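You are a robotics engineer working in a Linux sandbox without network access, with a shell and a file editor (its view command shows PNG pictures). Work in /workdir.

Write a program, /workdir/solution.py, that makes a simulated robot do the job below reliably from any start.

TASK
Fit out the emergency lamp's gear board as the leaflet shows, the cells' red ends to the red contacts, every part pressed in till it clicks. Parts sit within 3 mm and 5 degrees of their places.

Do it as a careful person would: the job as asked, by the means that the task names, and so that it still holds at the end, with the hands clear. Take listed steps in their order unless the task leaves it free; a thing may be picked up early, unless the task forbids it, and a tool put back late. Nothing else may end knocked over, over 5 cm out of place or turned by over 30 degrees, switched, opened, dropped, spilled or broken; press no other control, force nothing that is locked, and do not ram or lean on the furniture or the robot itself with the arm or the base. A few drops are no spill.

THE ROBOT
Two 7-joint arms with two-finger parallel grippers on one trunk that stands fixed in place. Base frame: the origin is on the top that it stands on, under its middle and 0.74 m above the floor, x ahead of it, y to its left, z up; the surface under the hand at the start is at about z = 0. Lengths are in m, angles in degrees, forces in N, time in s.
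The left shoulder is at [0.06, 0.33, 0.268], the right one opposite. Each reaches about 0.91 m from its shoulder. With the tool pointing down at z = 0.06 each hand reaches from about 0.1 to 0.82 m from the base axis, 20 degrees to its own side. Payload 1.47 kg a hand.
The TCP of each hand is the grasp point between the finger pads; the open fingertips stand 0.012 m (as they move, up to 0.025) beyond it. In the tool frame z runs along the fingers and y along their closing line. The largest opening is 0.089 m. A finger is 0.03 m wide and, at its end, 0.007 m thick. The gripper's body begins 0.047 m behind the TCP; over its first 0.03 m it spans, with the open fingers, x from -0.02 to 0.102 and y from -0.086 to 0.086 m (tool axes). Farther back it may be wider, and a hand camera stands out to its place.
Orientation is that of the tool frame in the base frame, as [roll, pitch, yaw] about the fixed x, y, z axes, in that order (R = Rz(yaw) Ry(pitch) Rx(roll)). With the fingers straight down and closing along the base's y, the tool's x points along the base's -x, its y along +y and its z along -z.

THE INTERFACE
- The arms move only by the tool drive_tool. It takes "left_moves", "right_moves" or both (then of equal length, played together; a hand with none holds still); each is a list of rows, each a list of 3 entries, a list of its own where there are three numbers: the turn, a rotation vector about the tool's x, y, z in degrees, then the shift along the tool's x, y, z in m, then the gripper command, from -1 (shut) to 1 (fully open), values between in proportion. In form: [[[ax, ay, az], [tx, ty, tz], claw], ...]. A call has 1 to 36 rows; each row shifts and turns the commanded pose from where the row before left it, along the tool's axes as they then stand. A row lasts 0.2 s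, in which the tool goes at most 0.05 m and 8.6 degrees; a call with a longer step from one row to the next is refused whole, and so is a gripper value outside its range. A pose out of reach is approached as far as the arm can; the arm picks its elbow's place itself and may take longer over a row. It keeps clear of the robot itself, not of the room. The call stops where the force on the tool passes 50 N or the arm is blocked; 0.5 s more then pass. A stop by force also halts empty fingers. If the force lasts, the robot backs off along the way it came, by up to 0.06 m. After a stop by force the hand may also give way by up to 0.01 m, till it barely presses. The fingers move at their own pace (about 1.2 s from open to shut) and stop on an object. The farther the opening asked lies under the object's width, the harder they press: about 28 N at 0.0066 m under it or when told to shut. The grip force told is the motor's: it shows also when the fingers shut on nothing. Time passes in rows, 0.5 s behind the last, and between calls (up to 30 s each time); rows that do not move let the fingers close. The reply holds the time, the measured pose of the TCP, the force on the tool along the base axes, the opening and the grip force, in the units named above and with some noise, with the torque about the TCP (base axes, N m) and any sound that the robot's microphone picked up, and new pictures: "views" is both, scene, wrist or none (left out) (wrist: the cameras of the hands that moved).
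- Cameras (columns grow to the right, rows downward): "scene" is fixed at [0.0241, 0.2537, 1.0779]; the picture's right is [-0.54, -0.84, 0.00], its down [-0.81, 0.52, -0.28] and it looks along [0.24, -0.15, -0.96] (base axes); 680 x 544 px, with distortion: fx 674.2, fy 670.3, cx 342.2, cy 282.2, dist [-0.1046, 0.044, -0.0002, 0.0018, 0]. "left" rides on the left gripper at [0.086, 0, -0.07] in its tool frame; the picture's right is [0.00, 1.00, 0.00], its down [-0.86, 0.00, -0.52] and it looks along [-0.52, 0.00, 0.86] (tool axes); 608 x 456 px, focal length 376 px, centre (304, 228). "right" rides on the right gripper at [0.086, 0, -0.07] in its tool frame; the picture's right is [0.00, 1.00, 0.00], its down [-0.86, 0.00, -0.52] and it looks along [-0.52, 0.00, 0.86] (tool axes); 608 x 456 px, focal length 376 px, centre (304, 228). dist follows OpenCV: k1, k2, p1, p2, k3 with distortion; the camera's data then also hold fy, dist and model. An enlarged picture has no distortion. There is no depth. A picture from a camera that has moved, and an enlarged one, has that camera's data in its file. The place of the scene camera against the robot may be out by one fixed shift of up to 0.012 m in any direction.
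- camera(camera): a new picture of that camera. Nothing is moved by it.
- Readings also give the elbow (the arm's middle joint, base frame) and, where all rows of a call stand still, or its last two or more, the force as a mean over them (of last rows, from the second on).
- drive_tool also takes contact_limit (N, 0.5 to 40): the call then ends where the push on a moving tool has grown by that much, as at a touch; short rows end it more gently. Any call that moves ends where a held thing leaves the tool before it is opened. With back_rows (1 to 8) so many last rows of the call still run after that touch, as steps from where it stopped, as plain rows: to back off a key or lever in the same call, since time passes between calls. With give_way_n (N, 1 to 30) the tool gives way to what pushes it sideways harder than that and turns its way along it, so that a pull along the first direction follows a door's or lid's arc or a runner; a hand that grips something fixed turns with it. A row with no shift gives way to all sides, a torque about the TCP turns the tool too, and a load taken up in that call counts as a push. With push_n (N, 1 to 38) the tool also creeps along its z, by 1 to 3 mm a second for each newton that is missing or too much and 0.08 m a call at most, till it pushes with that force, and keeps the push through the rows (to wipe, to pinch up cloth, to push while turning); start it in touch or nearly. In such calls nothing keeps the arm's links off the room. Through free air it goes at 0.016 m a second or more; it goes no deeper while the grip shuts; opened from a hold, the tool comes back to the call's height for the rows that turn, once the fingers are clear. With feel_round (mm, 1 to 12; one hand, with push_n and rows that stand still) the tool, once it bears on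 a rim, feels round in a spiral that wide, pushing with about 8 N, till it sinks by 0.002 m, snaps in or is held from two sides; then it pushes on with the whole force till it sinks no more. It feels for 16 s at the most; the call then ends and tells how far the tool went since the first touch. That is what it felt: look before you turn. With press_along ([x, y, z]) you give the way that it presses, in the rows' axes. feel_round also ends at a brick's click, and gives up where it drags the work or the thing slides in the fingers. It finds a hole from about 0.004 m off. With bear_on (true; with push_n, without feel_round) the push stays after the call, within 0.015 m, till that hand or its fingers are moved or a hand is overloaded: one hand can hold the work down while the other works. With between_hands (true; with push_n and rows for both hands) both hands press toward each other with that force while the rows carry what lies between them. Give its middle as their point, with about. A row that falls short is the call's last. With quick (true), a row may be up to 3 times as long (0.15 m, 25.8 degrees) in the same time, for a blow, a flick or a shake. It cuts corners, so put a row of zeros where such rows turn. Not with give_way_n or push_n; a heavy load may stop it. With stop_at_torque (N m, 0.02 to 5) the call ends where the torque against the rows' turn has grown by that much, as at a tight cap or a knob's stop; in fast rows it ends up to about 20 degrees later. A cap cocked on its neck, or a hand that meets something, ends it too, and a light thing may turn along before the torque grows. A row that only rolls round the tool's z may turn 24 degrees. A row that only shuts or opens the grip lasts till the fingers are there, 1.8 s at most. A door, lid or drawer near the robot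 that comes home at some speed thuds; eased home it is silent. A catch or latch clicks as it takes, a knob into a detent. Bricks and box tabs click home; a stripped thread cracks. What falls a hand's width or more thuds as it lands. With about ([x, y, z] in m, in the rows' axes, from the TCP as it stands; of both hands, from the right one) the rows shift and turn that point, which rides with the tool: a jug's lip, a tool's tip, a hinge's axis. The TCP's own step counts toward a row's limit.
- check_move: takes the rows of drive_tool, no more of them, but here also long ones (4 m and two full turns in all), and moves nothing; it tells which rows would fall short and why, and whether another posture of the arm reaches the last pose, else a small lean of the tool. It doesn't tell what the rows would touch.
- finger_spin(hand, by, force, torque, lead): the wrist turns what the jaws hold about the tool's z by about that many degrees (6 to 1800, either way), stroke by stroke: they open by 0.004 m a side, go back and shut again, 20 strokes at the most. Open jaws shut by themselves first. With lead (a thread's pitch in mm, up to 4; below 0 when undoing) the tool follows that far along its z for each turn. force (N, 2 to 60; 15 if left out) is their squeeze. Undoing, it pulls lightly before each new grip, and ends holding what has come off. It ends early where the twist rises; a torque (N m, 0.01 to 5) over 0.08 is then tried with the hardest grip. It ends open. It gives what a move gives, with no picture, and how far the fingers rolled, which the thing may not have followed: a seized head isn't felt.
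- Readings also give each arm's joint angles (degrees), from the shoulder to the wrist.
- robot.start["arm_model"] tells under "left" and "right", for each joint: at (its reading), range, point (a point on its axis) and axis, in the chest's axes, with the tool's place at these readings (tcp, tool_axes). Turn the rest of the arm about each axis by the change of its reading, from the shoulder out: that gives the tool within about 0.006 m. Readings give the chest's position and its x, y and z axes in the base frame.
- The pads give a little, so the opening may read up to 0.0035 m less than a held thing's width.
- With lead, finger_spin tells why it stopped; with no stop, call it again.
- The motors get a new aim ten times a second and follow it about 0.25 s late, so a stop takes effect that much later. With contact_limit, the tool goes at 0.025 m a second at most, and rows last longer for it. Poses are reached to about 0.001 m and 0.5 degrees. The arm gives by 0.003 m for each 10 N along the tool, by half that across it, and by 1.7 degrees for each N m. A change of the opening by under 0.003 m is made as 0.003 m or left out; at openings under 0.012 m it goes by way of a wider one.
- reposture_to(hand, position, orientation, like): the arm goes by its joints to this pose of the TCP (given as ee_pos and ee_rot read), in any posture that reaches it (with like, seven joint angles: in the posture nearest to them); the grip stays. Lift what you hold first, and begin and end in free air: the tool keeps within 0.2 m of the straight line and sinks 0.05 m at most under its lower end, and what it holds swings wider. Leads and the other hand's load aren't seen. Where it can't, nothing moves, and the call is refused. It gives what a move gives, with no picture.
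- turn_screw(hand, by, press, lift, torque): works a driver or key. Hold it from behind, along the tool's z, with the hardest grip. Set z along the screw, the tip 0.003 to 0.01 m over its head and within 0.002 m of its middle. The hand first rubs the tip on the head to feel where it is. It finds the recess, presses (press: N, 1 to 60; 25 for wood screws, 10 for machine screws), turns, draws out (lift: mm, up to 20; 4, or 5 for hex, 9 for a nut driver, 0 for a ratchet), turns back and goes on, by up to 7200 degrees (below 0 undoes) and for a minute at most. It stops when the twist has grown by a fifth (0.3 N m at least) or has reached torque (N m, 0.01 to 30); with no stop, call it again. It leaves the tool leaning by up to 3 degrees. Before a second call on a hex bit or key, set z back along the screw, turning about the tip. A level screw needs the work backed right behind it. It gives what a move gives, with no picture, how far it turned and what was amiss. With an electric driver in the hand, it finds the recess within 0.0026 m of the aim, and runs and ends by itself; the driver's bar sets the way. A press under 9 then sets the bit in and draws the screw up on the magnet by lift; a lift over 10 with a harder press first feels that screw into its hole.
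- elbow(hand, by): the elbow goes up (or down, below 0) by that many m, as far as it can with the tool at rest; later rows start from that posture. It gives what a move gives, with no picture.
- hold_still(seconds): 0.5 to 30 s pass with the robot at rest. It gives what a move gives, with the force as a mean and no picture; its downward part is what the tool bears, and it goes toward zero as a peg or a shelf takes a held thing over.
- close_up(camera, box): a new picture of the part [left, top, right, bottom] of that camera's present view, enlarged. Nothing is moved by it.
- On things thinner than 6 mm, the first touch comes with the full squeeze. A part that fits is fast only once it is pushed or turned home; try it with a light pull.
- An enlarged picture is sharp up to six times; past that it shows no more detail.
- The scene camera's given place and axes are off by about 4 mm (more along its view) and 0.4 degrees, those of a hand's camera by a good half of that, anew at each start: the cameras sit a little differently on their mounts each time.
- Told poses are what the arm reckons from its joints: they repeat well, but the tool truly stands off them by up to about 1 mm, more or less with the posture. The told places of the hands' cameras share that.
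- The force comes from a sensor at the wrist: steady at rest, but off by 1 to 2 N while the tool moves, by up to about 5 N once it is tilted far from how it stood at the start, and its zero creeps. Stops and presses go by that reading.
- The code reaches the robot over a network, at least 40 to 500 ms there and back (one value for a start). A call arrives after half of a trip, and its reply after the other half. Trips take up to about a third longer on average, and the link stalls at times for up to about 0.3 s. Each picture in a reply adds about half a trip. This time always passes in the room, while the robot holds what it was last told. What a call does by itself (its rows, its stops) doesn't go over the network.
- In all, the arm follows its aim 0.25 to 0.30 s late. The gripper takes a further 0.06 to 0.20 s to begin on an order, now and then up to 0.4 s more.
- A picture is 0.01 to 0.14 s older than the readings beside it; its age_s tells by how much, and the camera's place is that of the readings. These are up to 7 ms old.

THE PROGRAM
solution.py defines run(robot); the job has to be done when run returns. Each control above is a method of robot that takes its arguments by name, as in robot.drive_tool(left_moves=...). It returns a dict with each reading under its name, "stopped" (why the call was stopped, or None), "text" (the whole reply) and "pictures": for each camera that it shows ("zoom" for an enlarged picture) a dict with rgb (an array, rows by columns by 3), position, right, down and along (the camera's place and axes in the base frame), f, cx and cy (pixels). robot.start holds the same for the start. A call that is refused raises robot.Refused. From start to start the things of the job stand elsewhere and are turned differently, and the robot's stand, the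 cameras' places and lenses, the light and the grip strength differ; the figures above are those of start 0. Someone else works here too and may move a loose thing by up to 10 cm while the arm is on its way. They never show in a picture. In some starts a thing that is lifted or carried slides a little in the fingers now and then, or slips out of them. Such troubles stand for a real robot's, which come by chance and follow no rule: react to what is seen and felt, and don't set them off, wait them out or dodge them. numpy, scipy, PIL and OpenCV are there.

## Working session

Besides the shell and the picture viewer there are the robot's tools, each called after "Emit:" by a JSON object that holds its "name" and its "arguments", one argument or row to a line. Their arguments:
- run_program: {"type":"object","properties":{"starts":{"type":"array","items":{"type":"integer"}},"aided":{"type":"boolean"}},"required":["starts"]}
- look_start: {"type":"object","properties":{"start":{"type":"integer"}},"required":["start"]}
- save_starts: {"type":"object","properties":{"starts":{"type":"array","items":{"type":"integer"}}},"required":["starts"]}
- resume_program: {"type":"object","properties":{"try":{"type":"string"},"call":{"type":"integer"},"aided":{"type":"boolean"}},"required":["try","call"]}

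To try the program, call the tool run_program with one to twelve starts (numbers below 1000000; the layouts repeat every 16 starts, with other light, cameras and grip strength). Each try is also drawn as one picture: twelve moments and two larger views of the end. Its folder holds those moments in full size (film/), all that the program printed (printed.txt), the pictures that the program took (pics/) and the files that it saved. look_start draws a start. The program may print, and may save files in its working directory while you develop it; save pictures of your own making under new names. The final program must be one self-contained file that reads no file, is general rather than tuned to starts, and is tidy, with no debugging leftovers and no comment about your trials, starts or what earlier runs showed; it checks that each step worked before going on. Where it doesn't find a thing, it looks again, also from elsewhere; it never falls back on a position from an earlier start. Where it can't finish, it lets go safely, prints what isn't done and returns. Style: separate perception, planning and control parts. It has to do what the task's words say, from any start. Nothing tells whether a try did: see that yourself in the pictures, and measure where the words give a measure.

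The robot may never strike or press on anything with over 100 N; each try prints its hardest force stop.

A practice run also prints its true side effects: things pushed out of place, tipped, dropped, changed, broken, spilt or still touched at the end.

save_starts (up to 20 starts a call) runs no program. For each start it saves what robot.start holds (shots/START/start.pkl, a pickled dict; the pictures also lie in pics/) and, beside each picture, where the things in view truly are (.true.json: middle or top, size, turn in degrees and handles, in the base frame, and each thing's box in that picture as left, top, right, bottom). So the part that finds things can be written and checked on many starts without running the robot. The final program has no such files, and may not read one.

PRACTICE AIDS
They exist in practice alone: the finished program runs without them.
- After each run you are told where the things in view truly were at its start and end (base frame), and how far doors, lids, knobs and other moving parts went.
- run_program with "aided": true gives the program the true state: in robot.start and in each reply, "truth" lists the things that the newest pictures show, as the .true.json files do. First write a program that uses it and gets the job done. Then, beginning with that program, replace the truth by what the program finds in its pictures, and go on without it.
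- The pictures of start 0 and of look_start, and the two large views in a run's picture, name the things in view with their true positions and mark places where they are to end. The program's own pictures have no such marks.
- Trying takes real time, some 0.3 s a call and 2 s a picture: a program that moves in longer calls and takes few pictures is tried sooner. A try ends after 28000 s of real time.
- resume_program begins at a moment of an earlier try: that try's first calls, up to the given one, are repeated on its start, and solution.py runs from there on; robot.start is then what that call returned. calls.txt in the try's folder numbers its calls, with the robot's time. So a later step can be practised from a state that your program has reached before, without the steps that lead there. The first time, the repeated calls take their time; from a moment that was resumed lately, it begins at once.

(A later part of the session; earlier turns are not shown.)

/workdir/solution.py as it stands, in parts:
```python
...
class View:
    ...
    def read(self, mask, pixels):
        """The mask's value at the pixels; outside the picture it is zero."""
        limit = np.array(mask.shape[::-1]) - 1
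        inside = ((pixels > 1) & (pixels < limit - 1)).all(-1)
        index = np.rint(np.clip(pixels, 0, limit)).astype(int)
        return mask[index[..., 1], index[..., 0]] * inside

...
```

Emit:
{"name": "run_program", "arguments": {
  "starts": [124,125,126,127,128,129,130,131,132,133,134,136]
}}

```text
start 124: the program ran to its end; ended at 879 s after 553 calls; force stops 0; side effects: none; picture: runs/048_start124/film.png
truly, at the start (base frame, m): gear board middle [0.204, -0.056, 0.022], turned 64.0 degrees; charger module middle [0.373, -0.394, 0.019], turned -83.0 degrees; plug-in relay middle [0.36, -0.28, 0.019], turned -83.0 degrees; plug-in relay middle [0.307, -0.427, 0.019], turned -85.0 degrees; mains fuse middle [0.293, -0.294, 0.016], turned -81.0 degrees; battery fuse middle [0.234, -0.373, 0.016], turned -87.0 degrees; narrow terminal block middle [0.239, -0.437, 0.015], turned -80.0 degrees; medium terminal block middle [0.299, -0.361, 0.015], turned -88.0 degrees; wide terminal block middle [0.224, -0.302, 0.015], turned -78.0 degrees; battery cell middle [0.41, -0.001, 0.009], turned -177.0 degrees; battery cell middle [0.388, -0.105, 0.009], turned -175.0 degrees; battery cell middle [0.359, 0.027, 0.009], turned -23.0 degrees; cell clamp bar middle [0.357, 0.364, 0.005], turned -9.0 degrees; leaflet middle [0.579, -0.128, 0.133], turned -92.0 degrees; component tray middle [0.299, -0.357, 0.006], turned -83.0 degrees; cell rack middle [0.323, 0.149, 0.005], turned -92.0 degrees
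truly, at the end (base frame, m): gear board middle [0.204, -0.056, 0.022], turned 64.0 degrees; charger module middle [0.171, -0.027, 0.026], turned -116.0 degrees; plug-in relay middle [0.195, 0.022, 0.026], turned 64.0 degrees; plug-in relay middle [0.211, 0.054, 0.026], turned -116.0 degrees; mains fuse middle [0.204, -0.056, 0.023], turned 64.0 degrees; battery fuse middle [0.226, -0.011, 0.023], turned -116.0 degrees; narrow terminal block middle [0.286, 0.012, 0.022], turned 64.0 degrees; medium terminal block middle [0.244, -0.073, 0.022], turned 64.0 degrees; wide terminal block middle [0.265, -0.029, 0.022], turned -116.0 degrees; battery cell middle [0.144, -0.11, 0.024], turned 64.0 degrees; battery cell middle [0.199, -0.137, 0.024], turned 64.0 degrees; battery cell middle [0.171, -0.124, 0.024], turned 64.0 degrees; cell clamp bar middle [0.171, -0.124, 0.038], turned -116.0 degrees; test button cap middle [0.247, 0.031, 0.024], turned 20.0 degrees
1. The cell is home.
2. The cell is home.
3. The cell is home.
4. The clamp bar is home.
5. The charger module is home.
6. The relay is home.
Setback with the relay: it is not between the fingers.
7. The relay is home.
8. The mains fuse is home.
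9. The battery fuse is home.
Setback with the button cap: it is not between the fingers.
Setback with the button cap: it slipped out of the fingers.
10. The button cap is home.
11. The medium terminal block is home.
12. The wide terminal block is home.
13. The narrow terminal block is home.

start 125: the program ran to its end; ended at 781 s after 507 calls; force stops 0; side effects: none; picture: runs/048_start125/film.png
truly, at the start (base frame, m): gear board middle [0.298, 0.04, 0.022], turned 103.0 degrees; charger module middle [0.329, -0.28, 0.019], turned -91.0 degrees; plug-in relay middle [0.331, -0.165, 0.019], turned -90.0 degrees; plug-in relay middle [0.259, -0.304, 0.019], turned -93.0 degrees; mains fuse middle [0.263, -0.17, 0.016], turned -88.0 degrees; battery fuse middle [0.194, -0.241, 0.016], turned -94.0 degrees; narrow terminal block middle [0.191, -0.305, 0.015], turned -87.0 degrees; medium terminal block middle [0.26, -0.238, 0.015], turned -95.0 degrees; wide terminal block middle [0.193, -0.169, 0.015], turned -86.0 degrees; battery cell middle [0.369, 0.343, 0.012], turned 79.0 degrees; battery cell middle [0.1, 0.214, 0.009], turned 83.0 degrees; battery cell middle [0.46, 0.097, 0.009], turned 90.0 degrees; cell clamp bar middle [0.364, 0.416, 0.005], turned 90.0 degrees; test button cap middle [0.303, 0.361, 0.007], turned 107.0 degrees; cell rack middle [0.391, 0.275, 0.005], turned -102.0 degrees; leaflet middle [0.603, 0.096, 0.133], turned -88.0 degrees
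truly, at the end (base frame, m): gear board middle [0.298, 0.041, 0.022], turned 103.0 degrees; charger module middle [0.253, 0.043, 0.026], turned -77.0 degrees; plug-in relay middle [0.233, 0.13, 0.026], turned -77.0 degrees; plug-in relay middle [0.241, 0.095, 0.026], turned -77.0 degrees; mains fuse middle [0.298, 0.041, 0.023], turned -77.0 degrees; battery fuse middle [0.287, 0.089, 0.023], turned -77.0 degrees; narrow terminal block middle [0.318, 0.145, 0.022], turned -77.0 degrees; medium terminal block middle [0.339, 0.052, 0.022], turned -77.0 degrees; wide terminal block middle [0.328, 0.1, 0.022], turned -77.0 degrees; battery cell middle [0.284, -0.039, 0.024], turned 103.0 degrees; battery cell middle [0.315, -0.033, 0.024], turned 103.0 degrees; battery cell middle [0.345, -0.026, 0.024], turned 103.0 degrees; cell clamp bar middle [0.315, -0.033, 0.038], turned -77.0 degrees; test button cap middle [0.276, 0.135, 0.024], turned 50.0 degrees
1. The cell is home.
2. The cell is home.
3. The cell is home.
Setback with the clamp bar: it is not between the fingers.
4. The clamp bar is home.
5. The charger module is home.
6. The relay is home.
7. The relay is home.
8. The mains fuse is home.
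9. The battery fuse is home.
10. The button cap is home.
11. The medium terminal block is home.
12. The wide terminal block is home.
13. The narrow terminal block is home.

start 126: the program ran to its end; ended at 802 s after 478 calls; force stops 0; side effects: none; picture: runs/048_start126/film.png
truly, at the start (base frame, m): gear board middle [0.38, 0.031, 0.022], turned -96.0 degrees; charger module middle [0.394, -0.312, 0.019], turned -92.0 degrees; plug-in relay middle [0.399, -0.197, 0.019], turned -91.0 degrees; plug-in relay middle [0.323, -0.334, 0.019], turned -94.0 degrees; mains fuse middle [0.33, -0.2, 0.016], turned -90.0 degrees; battery fuse middle [0.26, -0.27, 0.016], turned -95.0 degrees; narrow terminal block middle [0.255, -0.333, 0.015], turned -88.0 degrees; medium terminal block middle [0.326, -0.268, 0.015], turned -97.0 degrees; wide terminal block middle [0.261, -0.198, 0.015], turned -87.0 degrees; battery cell middle [0.47, 0.228, 0.009], turned -12.0 degrees; battery cell middle [0.076, 0.187, 0.009], turned -67.0 degrees; battery cell middle [0.176, 0.024, 0.009], turned -2.0 degrees; cell clamp bar middle [0.471, 0.34, 0.005], turned -93.0 degrees; test button cap middle [0.306, 0.433, 0.007], turned 9.0 degrees; cell rack middle [0.31, 0.265, 0.005], turned -90.0 degrees; component tray middle [0.326, -0.264, 0.006], turned -92.0 degrees
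truly, at the end (base frame, m): gear board middle [0.38, 0.031, 0.022], turned -96.0 degrees; charger module middle [0.421, 0.014, 0.026], turned -96.0 degrees; plug-in relay middle [0.415, -0.039, 0.026], turned -96.0 degrees; plug-in relay middle [0.411, -0.075, 0.026], turned -97.0 degrees; mains fuse middle [0.38, 0.031, 0.023], turned -96.0 degrees; battery fuse middle [0.374, -0.019, 0.023], turned -96.0 degrees; narrow terminal block middle [0.326, -0.061, 0.022], turned -96.0 degrees; medium terminal block middle [0.337, 0.034, 0.022], turned -96.0 degrees; wide terminal block middle [0.331, -0.015, 0.022], turned -96.0 degrees; battery cell middle [0.419, 0.102, 0.025], turned -96.0 degrees; battery cell middle [0.388, 0.105, 0.024], turned -96.0 degrees; battery cell middle [0.357, 0.109, 0.024], turned -97.0 degrees; cell clamp bar middle [0.388, 0.105, 0.038], turned -96.0 degrees; test button cap middle [0.37, -0.066, 0.025], turned -81.0 degrees
1. The cell is home.
2. The cell is home.
3. The cell is home.
4. The clamp bar is home.
5. The charger module is home.
6. The relay is home.
7. The relay is home.
8. The mains fuse is home.
9. The battery fuse is home.
10. The button cap is home.
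11. The medium terminal block is home.
12. The wide terminal block is home.
13. The narrow terminal block is home.

start 127: the program ran to its end; ended at 805 s after 531 calls; force stops 0; side effects: none; picture: runs/048_start127/film.png
truly, at the start (base frame, m): gear board middle [0.199, 0.157, 0.022], turned 7.0 degrees; charger module middle [0.405, -0.169, 0.019], turned -93.0 degrees; plug-in relay middle [0.411, -0.054, 0.019], turned -93.0 degrees; plug-in relay middle [0.333, -0.189, 0.019], turned -95.0 degrees; mains fuse middle [0.343, -0.056, 0.016], turned -91.0 degrees; battery fuse middle [0.271, -0.124, 0.016], turned -97.0 degrees; narrow terminal block middle [0.265, -0.187, 0.015], turned -90.0 degrees; medium terminal block middle [0.337, -0.124, 0.015], turned -98.0 degrees; wide terminal block middle [0.273, -0.052, 0.015], turned -88.0 degrees; battery cell middle [0.427, 0.444, 0.009], turned -82.0 degrees; battery cell middle [0.303, 0.298, 0.009], turned 3.0 degrees; battery cell middle [0.357, 0.583, 0.009], turned 26.0 degrees; cell clamp bar middle [0.158, 0.533, 0.005], turned -106.0 degrees; test button cap middle [0.409, 0.257, 0.007], turned 78.0 degrees; leaflet middle [0.593, 0.111, 0.133], turned -86.0 degrees; component tray middle [0.337, -0.12, 0.006], turned -93.0 degrees
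truly, at the end (base frame, m): gear board middle [0.199, 0.157, 0.022], turned 7.0 degrees; charger module middle [0.206, 0.201, 0.026], turned 7.0 degrees; plug-in relay middle [0.295, 0.213, 0.026], turned 7.0 degrees; plug-in relay middle [0.26, 0.208, 0.026], turned 7.0 degrees; mains fuse middle [0.199, 0.157, 0.023], turned 7.0 degrees; battery fuse middle [0.249, 0.163, 0.023], turned 7.0 degrees; narrow terminal block middle [0.301, 0.127, 0.022], turned 7.0 degrees; medium terminal block middle [0.207, 0.115, 0.022], turned -172.0 degrees; wide terminal block middle [0.256, 0.121, 0.022], turned 7.0 degrees; battery cell middle [0.129, 0.117, 0.025], turned 7.0 degrees; battery cell middle [0.125, 0.148, 0.024], turned 7.0 degrees; battery cell middle [0.121, 0.178, 0.025], turned 8.0 degrees; cell clamp bar middle [0.125, 0.148, 0.038], turned -173.0 degrees; test button cap middle [0.296, 0.169, 0.024], turned 63.0 degrees
Setback with the cell: it slipped out of the fingers.
1. The cell is home.
2. The cell is home.
3. The cell is home.
4. The clamp bar is home.
5. The charger module is home.
6. The relay is home.
7. The relay is home.
8. The mains fuse is home.
9. The battery fuse is home.
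10. The button cap is home.
11. The medium terminal block is home.
12. The wide terminal block is home.
13. The narrow terminal block is home.

start 128: the program ran to its end; ended at 728 s after 480 calls; force stops 0; side effects: none; picture: runs/048_start128/film.png
truly, at the start (base frame, m): gear board middle [0.282, 0.155, 0.022], turned -32.0 degrees; charger module middle [0.358, -0.206, 0.019], turned -83.0 degrees; plug-in relay middle [0.344, -0.092, 0.019], turned -82.0 degrees; plug-in relay middle [0.292, -0.239, 0.019], turned -84.0 degrees; mains fuse middle [0.277, -0.106, 0.016], turned -80.0 degrees; battery fuse middle [0.218, -0.186, 0.016], turned -86.0 degrees; narrow terminal block middle [0.225, -0.25, 0.015], turned -79.0 degrees; medium terminal block middle [0.283, -0.174, 0.015], turned -87.0 degrees; wide terminal block middle [0.207, -0.115, 0.015], turned -78.0 degrees; battery cell middle [0.527, 0.346, 0.009], turned 45.0 degrees; battery cell middle [0.463, 0.426, 0.009], turned -81.0 degrees; battery cell middle [0.197, 0.36, 0.011], turned -148.0 degrees; cell clamp bar middle [0.099, 0.486, 0.005], turned -109.0 degrees; test button cap middle [0.257, 0.527, 0.007], turned -151.0 degrees; leaflet middle [0.574, 0.082, 0.133], turned -87.0 degrees; cell rack middle [0.289, 0.353, 0.005], turned -93.0 degrees
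truly, at the end (base frame, m): gear board middle [0.282, 0.154, 0.022], turned -33.0 degrees; charger module middle [0.315, 0.184, 0.026], turned -33.0 degrees; plug-in relay middle [0.361, 0.155, 0.026], turned -32.0 degrees; plug-in relay middle [0.391, 0.136, 0.026], turned -33.0 degrees; mains fuse middle [0.282, 0.154, 0.023], turned -33.0 degrees; battery fuse middle [0.324, 0.128, 0.023], turned -33.0 degrees; narrow terminal block middle [0.341, 0.066, 0.022], turned -32.0 degrees; medium terminal block middle [0.261, 0.117, 0.022], turned -33.0 degrees; wide terminal block middle [0.302, 0.091, 0.022], turned -33.0 degrees; battery cell middle [0.219, 0.195, 0.025], turned -33.0 degrees; battery cell middle [0.236, 0.221, 0.024], turned -32.0 degrees; battery cell middle [0.202, 0.169, 0.024], turned -32.0 degrees; cell clamp bar middle [0.219, 0.195, 0.038], turned 147.0 degrees; test button cap middle [0.364, 0.102, 0.024], turned 133.0 degrees
1. The cell is home.
2. The cell is home.
3. The cell is home.
4. The clamp bar is home.
5. The charger module is home.
6. The relay is home.
7. The relay is home.
8. The mains fuse is home.
9. The battery fuse is home.
10. The button cap is home.
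11. The medium terminal block is home.
12. The wide terminal block is home.
13. The narrow terminal block is home.

start 129: the program ran to its end; ended at 712 s after 507 calls; force stops 0; side effects: none; picture: runs/048_start129/film.png
truly, at the start (base frame, m): gear board middle [0.16, 0.103, 0.022], turned 86.0 degrees; charger module middle [0.368, -0.274, 0.019], turned -93.0 degrees; plug-in relay middle [0.374, -0.159, 0.019], turned -93.0 degrees; plug-in relay middle [0.296, -0.295, 0.019], turned -95.0 degrees; mains fuse middle [0.306, -0.161, 0.016], turned -91.0 degrees; battery fuse middle [0.234, -0.229, 0.016], turned -97.0 degrees; narrow terminal block middle [0.228, -0.293, 0.015], turned -89.0 degrees; medium terminal block middle [0.3, -0.229, 0.015], turned -98.0 degrees; wide terminal block middle [0.236, -0.157, 0.015], turned -88.0 degrees; battery cell middle [0.417, 0.407, 0.009], turned -126.0 degrees; battery cell middle [0.383, 0.263, 0.009], turned -4.0 degrees; battery cell middle [0.38, 0.047, 0.009], turned 84.0 degrees; cell clamp bar middle [0.335, 0.442, 0.005], turned -151.0 degrees; test button cap middle [0.202, 0.416, 0.007], turned -56.0 degrees; leaflet middle [0.549, 0.085, 0.133], turned -90.0 degrees; cell rack middle [0.26, 0.315, 0.005], turned -90.0 degrees
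truly, at the end (base frame, m): gear board middle [0.159, 0.103, 0.022], turned 86.0 degrees; charger module middle [0.117, 0.118, 0.026], turned -94.0 degrees; plug-in relay middle [0.121, 0.171, 0.026], turned 86.0 degrees; plug-in relay middle [0.123, 0.207, 0.026], turned 86.0 degrees; mains fuse middle [0.159, 0.103, 0.023], turned -94.0 degrees; battery fuse middle [0.163, 0.153, 0.023], turned -94.0 degrees; narrow terminal block middle [0.209, 0.197, 0.022], turned 86.0 degrees; medium terminal block middle [0.202, 0.102, 0.022], turned -93.0 degrees; wide terminal block middle [0.206, 0.151, 0.022], turned -94.0 degrees; battery cell middle [0.123, 0.03, 0.024], turned 86.0 degrees; battery cell middle [0.154, 0.028, 0.024], turned 86.0 degrees; battery cell middle [0.185, 0.026, 0.024], turned 86.0 degrees; cell clamp bar middle [0.154, 0.028, 0.038], turned 86.0 degrees; test button cap middle [0.166, 0.199, 0.024], turned -147.0 degrees
1. The cell is home.
Setback with the cell: it is not between the fingers.
2. The cell is home.
3. The cell is home.
4. The clamp bar is home.
5. The charger module is home.
6. The relay is home.
7. The relay is home.
8. The mains fuse is home.
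9. The battery fuse is home.
10. The button cap is home.
11. The medium terminal block is home.
12. The wide terminal block is home.
13. The narrow terminal block is home.

start 130: the program ran to its end; ended at 817 s after 510 calls; force stops 0; side effects: none; picture: runs/048_start130/film.png
truly, at the start (base frame, m): gear board middle [0.214, 0.065, 0.022], turned 135.0 degrees; charger module middle [0.355, -0.317, 0.019], turned -82.0 degrees; plug-in relay middle [0.338, -0.203, 0.019], turned -81.0 degrees; plug-in relay middle [0.289, -0.351, 0.019], turned -83.0 degrees; mains fuse middle [0.272, -0.218, 0.016], turned -79.0 degrees; battery fuse middle [0.215, -0.299, 0.016], turned -85.0 degrees; narrow terminal block middle [0.222, -0.363, 0.015], turned -78.0 degrees; medium terminal block middle [0.28, -0.286, 0.015], turned -86.0 degrees; wide terminal block middle [0.203, -0.228, 0.015], turned -77.0 degrees; battery cell middle [0.434, 0.069, 0.009], turned -62.0 degrees; battery cell middle [0.483, 0.322, 0.009], turned 75.0 degrees; battery cell middle [0.459, 0.202, 0.009], turned 133.0 degrees; test button cap middle [0.308, 0.41, 0.007], turned 15.0 degrees; leaflet middle [0.607, -0.009, 0.133], turned -92.0 degrees; cell rack middle [0.322, 0.312, 0.005], turned -93.0 degrees; component tray middle [0.279, -0.282, 0.006], turned -82.0 degrees
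truly, at the end (base frame, m): gear board middle [0.213, 0.064, 0.022], turned 136.0 degrees; charger module middle [0.175, 0.042, 0.026], turned -44.0 degrees; plug-in relay middle [0.11, 0.104, 0.026], turned -44.0 degrees; plug-in relay middle [0.136, 0.079, 0.026], turned -44.0 degrees; mains fuse middle [0.213, 0.064, 0.023], turned -44.0 degrees; battery fuse middle [0.177, 0.099, 0.023], turned -44.0 degrees; narrow terminal block middle [0.174, 0.162, 0.022], turned -44.0 degrees; medium terminal block middle [0.242, 0.096, 0.022], turned -44.0 degrees; wide terminal block middle [0.207, 0.13, 0.022], turned -44.0 degrees; battery cell middle [0.289, 0.034, 0.024], turned 136.0 degrees; battery cell middle [0.245, -0.011, 0.025], turned 136.0 degrees; battery cell middle [0.267, 0.012, 0.024], turned 135.0 degrees; cell clamp bar middle [0.267, 0.012, 0.038], turned -44.0 degrees; test button cap middle [0.144, 0.132, 0.024], turned -74.0 degrees
1. The cell is home.
2. The cell is home.
3. The cell is home.
4. The clamp bar is home.
5. The charger module is home.
6. The relay is home.
7. The relay is home.
8. The mains fuse is home.
9. The battery fuse is home.
10. The button cap is home.
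11. The medium terminal block is home.
12. The wide terminal block is home.
13. The narrow terminal block is home.

start 131: the program ran to its end; ended at 801 s after 541 calls; force stops 0; side effects: none; picture: runs/048_start131/film.png
truly, at the start (base frame, m): gear board middle [0.278, -0.071, 0.022], turned 116.0 degrees; charger module middle [0.326, -0.474, 0.019], turned -115.0 degrees; plug-in relay middle [0.374, -0.37, 0.019], turned -114.0 degrees; plug-in relay middle [0.252, -0.468, 0.019], turned -116.0 degrees; mains fuse middle [0.31, -0.347, 0.016], turned -112.0 degrees; medium terminal block middle [0.279, -0.408, 0.015], turned -119.0 degrees; wide terminal block middle [0.246, -0.318, 0.015], turned -110.0 degrees; battery cell middle [0.26, 0.169, 0.013], turned -24.0 degrees; battery cell middle [0.132, 0.229, 0.009], turned -143.0 degrees; battery cell middle [0.423, 0.13, 0.009], turned 178.0 degrees; cell clamp bar middle [0.333, 0.254, 0.005], turned -86.0 degrees; test button cap middle [0.07, 0.068, 0.007], turned 157.0 degrees; leaflet middle [0.587, -0.078, 0.133], turned -87.0 degrees; reflector cup middle [0.337, -0.89, 0.021], turned -90.0 degrees; reflector tray middle [0.335, -0.96, 0.006], turned -90.0 degrees; reflector cup middle [0.409, -0.888, 0.021], turned -90.0 degrees
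truly, at the end (base frame, m): gear board middle [0.278, -0.073, 0.022], turned 116.0 degrees; charger module middle [0.234, -0.082, 0.026], turned -64.0 degrees; plug-in relay middle [0.194, -0.001, 0.026], turned -64.0 degrees; plug-in relay middle [0.21, -0.033, 0.026], turned -64.0 degrees; mains fuse middle [0.278, -0.073, 0.023], turned -64.0 degrees; battery fuse middle [0.255, -0.029, 0.023], turned 116.0 degrees; narrow terminal block middle [0.273, 0.033, 0.022], turned -64.0 degrees; medium terminal block middle [0.315, -0.052, 0.022], turned -63.0 degrees; wide terminal block middle [0.294, -0.009, 0.022], turned -64.0 degrees; battery cell middle [0.339, -0.127, 0.024], turned 117.0 degrees; battery cell middle [0.311, -0.141, 0.024], turned 116.0 degrees; battery cell middle [0.283, -0.154, 0.024], turned 117.0 degrees; cell clamp bar middle [0.311, -0.141, 0.038], turned -64.0 degrees; test button cap middle [0.235, 0.014, 0.024], turned 141.0 degrees
1. The cell is home.
2. The cell is home.
Setback with the cell: no free way for the left arm.
3. The cell is home.
4. The clamp bar is home.
5. The charger module is home.
6. The relay is home.
7. The relay is home.
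8. The mains fuse is home.
9. The battery fuse is home.
10. The button cap is home.
11. The medium terminal block is home.
12. The wide terminal block is home.
13. The narrow terminal block is home.

start 132: the program ran to its end; ended at 669 s after 486 calls; force stops 0; side effects: none; picture: runs/048_start132/film.png
truly, at the start (base frame, m): gear board middle [0.341, 0.061, 0.022], turned -89.0 degrees; charger module middle [0.335, -0.299, 0.019], turned -102.0 degrees; plug-in relay middle [0.359, -0.186, 0.019], turned -101.0 degrees; plug-in relay middle [0.261, -0.308, 0.019], turned -104.0 degrees; mains fuse middle [0.291, -0.178, 0.016], turned -100.0 degrees; battery fuse middle [0.21, -0.234, 0.016], turned -105.0 degrees; medium terminal block middle [0.275, -0.244, 0.015], turned -107.0 degrees; wide terminal block middle [0.223, -0.163, 0.015], turned -97.0 degrees; battery cell middle [0.158, 0.038, 0.009], turned 90.0 degrees; battery cell middle [0.463, 0.267, 0.009], turned 9.0 degrees; battery cell middle [0.461, 0.426, 0.009], turned 19.0 degrees; cell clamp bar middle [0.271, 0.375, 0.005], turned -61.0 degrees; test button cap middle [0.146, 0.313, 0.007], turned 6.0 degrees; cell rack middle [0.31, 0.265, 0.005], turned -90.0 degrees; component tray middle [0.276, -0.24, 0.006], turned -102.0 degrees; leaflet middle [0.594, -0.074, 0.133], turned -90.0 degrees
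truly, at the end (base frame, m): gear board middle [0.34, 0.061, 0.022], turned -89.0 degrees; charger module middle [0.384, 0.05, 0.026], turned -89.0 degrees; plug-in relay middle [0.385, -0.004, 0.026], turned -88.0 degrees; plug-in relay middle [0.386, -0.04, 0.026], turned -89.0 degrees; mains fuse middle [0.34, 0.061, 0.023], turned -89.0 degrees; battery fuse middle [0.342, 0.011, 0.023], turned -89.0 degrees; narrow terminal block middle [0.299, -0.037, 0.022], turned -88.0 degrees; medium terminal block middle [0.298, 0.058, 0.022], turned -89.0 degrees; wide terminal block middle [0.299, 0.009, 0.022], turned -88.0 degrees; battery cell middle [0.308, 0.135, 0.025], turned -89.0 degrees; battery cell middle [0.37, 0.137, 0.024], turned -89.0 degrees; battery cell middle [0.339, 0.136, 0.024], turned -89.0 degrees; cell clamp bar middle [0.339, 0.136, 0.038], turned -89.0 degrees; test button cap middle [0.342, -0.036, 0.024], turned -37.0 degrees
1. The cell is home.
2. The cell is home.
3. The cell is home.
Setback with the clamp bar: it is not between the fingers.
4. The clamp bar is home.
5. The charger module is home.
6. The relay is home.
7. The relay is home.
8. The mains fuse is home.
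9. The battery fuse is home.
10. The button cap is home.
11. The medium terminal block is home.
12. The wide terminal block is home.
13. The narrow terminal block is home.

start 133: the program ran to its end; ended at 660 s after 486 calls; force stops 0; side effects: none; picture: runs/048_start133/film.png
truly, at the start (base frame, m): gear board middle [0.258, -0.061, 0.022], turned 82.0 degrees; charger module middle [0.334, -0.387, 0.019], turned -78.0 degrees; plug-in relay middle [0.31, -0.274, 0.019], turned -77.0 degrees; plug-in relay middle [0.27, -0.426, 0.019], turned -80.0 degrees; mains fuse middle [0.245, -0.294, 0.016], turned -76.0 degrees; narrow terminal block middle [0.204, -0.441, 0.015], turned -74.0 degrees; medium terminal block middle [0.257, -0.361, 0.015], turned -83.0 degrees; battery cell middle [0.42, 0.024, 0.009], turned 80.0 degrees; battery cell middle [0.477, 0.306, 0.009], turned 162.0 degrees; battery cell middle [0.21, 0.137, 0.011], turned -4.0 degrees; cell clamp bar middle [0.209, 0.275, 0.005], turned -59.0 degrees; test button cap middle [0.443, 0.088, 0.007], turned 176.0 degrees; leaflet middle [0.586, 0.016, 0.133], turned -85.0 degrees; cell rack middle [0.31, 0.165, 0.005], turned -90.0 degrees; reflector cup middle [0.337, -0.89, 0.021], turned -90.0 degrees; reflector tray middle [0.335, -0.96, 0.006], turned -90.0 degrees
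truly, at the end (base frame, m): gear board middle [0.258, -0.061, 0.022], turned 82.0 degrees; charger module middle [0.217, -0.043, 0.026], turned 81.0 degrees; plug-in relay middle [0.225, 0.01, 0.026], turned -98.0 degrees; plug-in relay middle [0.23, 0.046, 0.026], turned 81.0 degrees; mains fuse middle [0.258, -0.061, 0.023], turned -98.0 degrees; battery fuse middle [0.265, -0.012, 0.023], turned 81.0 degrees; narrow terminal block middle [0.315, 0.029, 0.022], turned 81.0 degrees; medium terminal block middle [0.301, -0.065, 0.022], turned -98.0 degrees; wide terminal block middle [0.308, -0.017, 0.022], turned -98.0 degrees; battery cell middle [0.216, -0.131, 0.024], turned 82.0 degrees; battery cell middle [0.247, -0.135, 0.024], turned 81.0 degrees; battery cell middle [0.278, -0.14, 0.024], turned 82.0 degrees; cell clamp bar middle [0.247, -0.135, 0.038], turned -98.0 degrees; test button cap middle [0.272, 0.035, 0.024], turned 153.0 degrees
1. The cell is home.
2. The cell is home.
3. The cell is home.
4. The clamp bar is home.
5. The charger module is home.
6. The relay is home.
7. The relay is home.
8. The mains fuse is home.
9. The battery fuse is home.
10. The button cap is home.
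11. The medium terminal block is home.
12. The wide terminal block is home.
13. The narrow terminal block is home.

start 134: the program ran to its end; ended at 655 s after 488 calls; force stops 0; side effects: none; picture: runs/048_start134/film.png
truly, at the start (base frame, m): gear board middle [0.327, 0.125, 0.022], turned -100.0 degrees; charger module middle [0.387, -0.206, 0.019], turned -63.0 degrees; plug-in relay middle [0.335, -0.104, 0.019], turned -62.0 degrees; plug-in relay middle [0.336, -0.26, 0.019], turned -65.0 degrees; mains fuse middle [0.277, -0.14, 0.016], turned -61.0 degrees; battery fuse middle [0.249, -0.235, 0.016], turned -66.0 degrees; narrow terminal block middle [0.277, -0.293, 0.015], turned -59.0 degrees; medium terminal block middle [0.306, -0.202, 0.015], turned -68.0 degrees; wide terminal block middle [0.215, -0.172, 0.015], turned -58.0 degrees; battery cell middle [0.115, 0.175, 0.009], turned -150.0 degrees; battery cell middle [0.271, 0.387, 0.013], turned -99.0 degrees; battery cell middle [0.393, 0.518, 0.009], turned 129.0 degrees; cell clamp bar middle [0.416, 0.337, 0.005], turned -171.0 degrees; test button cap middle [0.417, 0.593, 0.007], turned 134.0 degrees; leaflet middle [0.582, 0.109, 0.133], turned -90.0 degrees; component tray middle [0.305, -0.198, 0.006], turned -63.0 degrees
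truly, at the end (base frame, m): gear board middle [0.327, 0.124, 0.022], turned -100.0 degrees; charger module middle [0.367, 0.105, 0.026], turned -100.0 degrees; plug-in relay middle [0.351, 0.016, 0.026], turned -100.0 degrees; plug-in relay middle [0.357, 0.052, 0.026], turned -100.0 degrees; mains fuse middle [0.327, 0.124, 0.023], turned -100.0 degrees; battery fuse middle [0.318, 0.075, 0.023], turned -100.0 degrees; narrow terminal block middle [0.267, 0.037, 0.022], turned 80.0 degrees; medium terminal block middle [0.284, 0.13, 0.022], turned -100.0 degrees; wide terminal block middle [0.275, 0.082, 0.022], turned -100.0 degrees; battery cell middle [0.34, 0.198, 0.025], turned -100.0 degrees; battery cell middle [0.31, 0.204, 0.024], turned -100.0 degrees; battery cell middle [0.371, 0.193, 0.024], turned -100.0 degrees; cell clamp bar middle [0.34, 0.198, 0.038], turned 80.0 degrees; test button cap middle [0.309, 0.029, 0.024], turned 34.0 degrees
1. The cell is home.
2. The cell is home.
3. The cell is home.
Setback with the clamp bar: the fingers didn't get down to it.
4. The clamp bar is home.
5. The charger module is home.
6. The relay is home.
7. The relay is home.
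8. The mains fuse is home.
9. The battery fuse is home.
10. The button cap is home.
11. The medium terminal block is home.
12. The wide terminal block is home.
13. The narrow terminal block is home.

start 136: the program ran to its end; ended at 837 s after 510 calls; force stops 0; side effects: none; picture: runs/048_start136/film.png
truly, at the start (base frame, m): gear board middle [0.277, 0.041, 0.022], turned -106.0 degrees; charger module middle [0.367, -0.281, 0.019], turned -83.0 degrees; plug-in relay middle [0.353, -0.167, 0.019], turned -82.0 degrees; plug-in relay middle [0.301, -0.315, 0.019], turned -84.0 degrees; mains fuse middle [0.286, -0.181, 0.016], turned -80.0 degrees; battery fuse middle [0.228, -0.262, 0.016], turned -86.0 degrees; narrow terminal block middle [0.234, -0.325, 0.015], turned -79.0 degrees; medium terminal block middle [0.293, -0.249, 0.015], turned -87.0 degrees; wide terminal block middle [0.216, -0.19, 0.015], turned -78.0 degrees; battery cell middle [0.189, 0.295, 0.009], turned -132.0 degrees; cell clamp bar middle [0.474, 0.388, 0.005], turned -90.0 degrees; test button cap middle [0.422, 0.144, 0.007], turned 15.0 degrees; leaflet middle [0.556, 0.023, 0.133], turned -88.0 degrees; cell rack middle [0.327, 0.255, 0.005], turned -91.0 degrees; component tray middle [0.292, -0.245, 0.006], turned -83.0 degrees
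truly, at the end (base frame, m): gear board middle [0.277, 0.041, 0.022], turned -106.0 degrees; charger module middle [0.315, 0.018, 0.026], turned -106.0 degrees; plug-in relay middle [0.3, -0.034, 0.026], turned -106.0 degrees; plug-in relay middle [0.29, -0.069, 0.026], turned -106.0 degrees; mains fuse middle [0.277, 0.041, 0.023], turned -106.0 degrees; battery fuse middle [0.263, -0.007, 0.023], turned -106.0 degrees; narrow terminal block middle [0.209, -0.04, 0.022], turned -106.0 degrees; medium terminal block middle [0.235, 0.051, 0.022], turned -106.0 degrees; wide terminal block middle [0.222, 0.004, 0.022], turned -106.0 degrees; battery cell middle [0.268, 0.122, 0.024], turned -106.0 degrees; battery cell middle [0.297, 0.113, 0.025], turned -106.0 degrees; battery cell middle [0.327, 0.105, 0.024], turned -106.0 degrees; cell clamp bar middle [0.297, 0.113, 0.038], turned -106.0 degrees; test button cap middle [0.25, -0.052, 0.024], turned 0.0 degrees
1. The cell is home.
2. The cell is home.
3. The cell is home.
4. The clamp bar is home.
5. The charger module is home.
6. The relay is home.
Setback with the relay: the fingers closed to 26.1 mm, not to 17.0 mm.
7. The relay is home.
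8. The mains fuse is home.
9. The battery fuse is home.
10. The button cap is home.
11. The medium terminal block is home.
12. The wide terminal block is home.
13. The narrow terminal block is home.
```

```bash
cd /workdir/dev; python - <<'E'
s=open('_m.py').read()
i=s.index('D={'); j=s.index('cells=[')
new='''D={
124:"204 -56 22 64;171 -27 26 -116;195 22 26 64;211 54 26 -116;204 -56 23 64;226 -11 23 -116;286 12 22 64;244 -73 22 64;265 -29 22 -116;144 -110 24 64;199 -137 24 64;171 -124 24 64;171 -124 38 -116;247 31 24 20",
125:"298 41 22 103;253 43 26 -77;233 130 26 -77;241 95 26 -77;298 41 23 -77;287 89 23 -77;318 145 22 -77;339 52 22 -77;328 100 22 -77;284 -39 24 103;315 -33 24 103;345 -26 24 103;315 -33 38 -77;276 135 24 50",
126:"380 31 22 -96;421 14 26 -96;415 -39 26 -96;411 -75 26 -97;380 31 23 -96;374 -19 23 -96;326 -61 22 -96;337 34 22 -96;331 -15 22 -96;419 102 25 -96;388 105 24 -96;357 109 24 -97;388 105 38 -96;370 -66 25 -81",
127:"199 157 22 7;206 201 26 7;295 213 26 7;260 208 26 7;199 157 23 7;249 163 23 7;301 127 22 7;207 115 22 -172;256 121 22 7;129 117 25 7;125 148 24 7;121 178 25 8;125 148 38 -173;296 169 24 63",
128:"282 154 22 -33;315 184 26 -33;361 155 26 -32;391 136 26 -33;282 154 23 -33;324 128 23 -33;341 66 22 -32;261 117 22 -33;302 91 22 -33;219 195 25 -33;236 221 24 -32;202 169 24 -32;219 195 38 147;364 102 24 133",
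129:"159 103 22 86;117 118 26 -94;121 171 26 86;123 207 26 86;159 103 23 -94;163 153 23 -94;209 197 22 86;202 102 22 -93;206 151 22 -94;123 30 24 86;154 28 24 86;185 26 24 86;154 28 38 86;166 199 24 -147",
130:"213 64 22 136;175 42 26 -44;110 104 26 -44;136 79 26 -44;213 64 23 -44;177 99 23 -44;174 162 22 -44;242 96 22 -44;207 130 22 -44;289 34 24 136;245 -11 25 136;267 12 24 135;267 12 38 -44;144 132 24 -74",
131:"278 -73 22 116;234 -82 26 -64;194 -1 26 -64;210 -33 26 -64;278 -73 23 -64;255 -29 23 116;273 33 22 -64;315 -52 22 -63;294 -9 22 -64;339 -127 24 117;311 -141 24 116;283 -154 24 117;311 -141 38 -64;235 14 24 141",
132:"340 61 22 -89;384 50 26 -89;385 -4 26 -88;386 -40 26 -89;340 61 23 -89;342 11 23 -89;299 -37 22 -88;298 58 22 -89;299 9 22 -88;308 135 25 -89;370 137 24 -89;339 136 24 -89;339 136 38 -89;342 -36 24 -37",
133:"258 -61 22 82;217 -43 26 81;225 10 26 -98;230 46 26 81;258 -61 23 -98;265 -12 23 81;315 29 22 81;301 -65 22 -98;308 -17 22 -98;216 -131 24 82;247 -135 24 81;278 -140 24 82;247 -135 38 -98;272 35 24 153",
134:"327 124 22 -100;367 105 26 -100;351 16 26 -100;357 52 26 -100;327 124 23 -100;318 75 23 -100;267 37 22 80;284 130 22 -100;275 82 22 -100;340 198 25 -100;310 204 24 -100;371 193 24 -100;340 198 38 80;309 29 24 34",
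136:"277 41 22 -106;315 18 26 -106;300 -34 26 -106;290 -69 26 -106;277 41 23 -106;263 -7 23 -106;209 -40 22 -106;235 51 22 -106;222 4 22 -106;268 122 24 -106;297 113 25 -106;327 105 24 -106;297 113 38 -106;250 -52 24 0"}
'''
exec(s[:i]+new+s[j:])
E
cd ..; cmp solution.py dev/final_047.py && cmp solution.py runs/048_start136/solution.py && echo "solution.py is the version that was tried"; cat runs/047_*/printed.txt runs/048_*/printed.txt | grep -v "is home" | sed 's/Setback with the [a-z ]*: //' | sort | uniq -c
```

```text
124 13 parts; worst offset 1.1 mm, worst turn 0 deg
125 13 parts; worst offset 1.0 mm, worst turn 0 deg
126 13 parts; worst offset 1.1 mm, worst turn 1 deg
127 13 parts; worst offset 1.2 mm, worst turn 1 deg
128 13 parts; worst offset 1.5 mm, worst turn 1 deg
129 13 parts; worst offset 0.9 mm, worst turn 1 deg
130 13 parts; worst offset 1.1 mm, worst turn 1 deg
131 13 parts; worst offset 1.5 mm, worst turn 1 deg
132 13 parts; worst offset 1.2 mm, worst turn 1 deg
133 13 parts; worst offset 0.9 mm, worst turn 1 deg
134 13 parts; worst offset 1.3 mm, worst turn 0 deg
136 13 parts; worst offset 1.0 mm, worst turn 0 deg
solution.py is the version that was tried
      8 it is not between the fingers.
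      3 it slipped out of the fingers.
      1 no free way for the left arm.
      1 the fingers closed to 26.1 mm, not to 17.0 mm.
      2 the fingers didn't get down to it.
```

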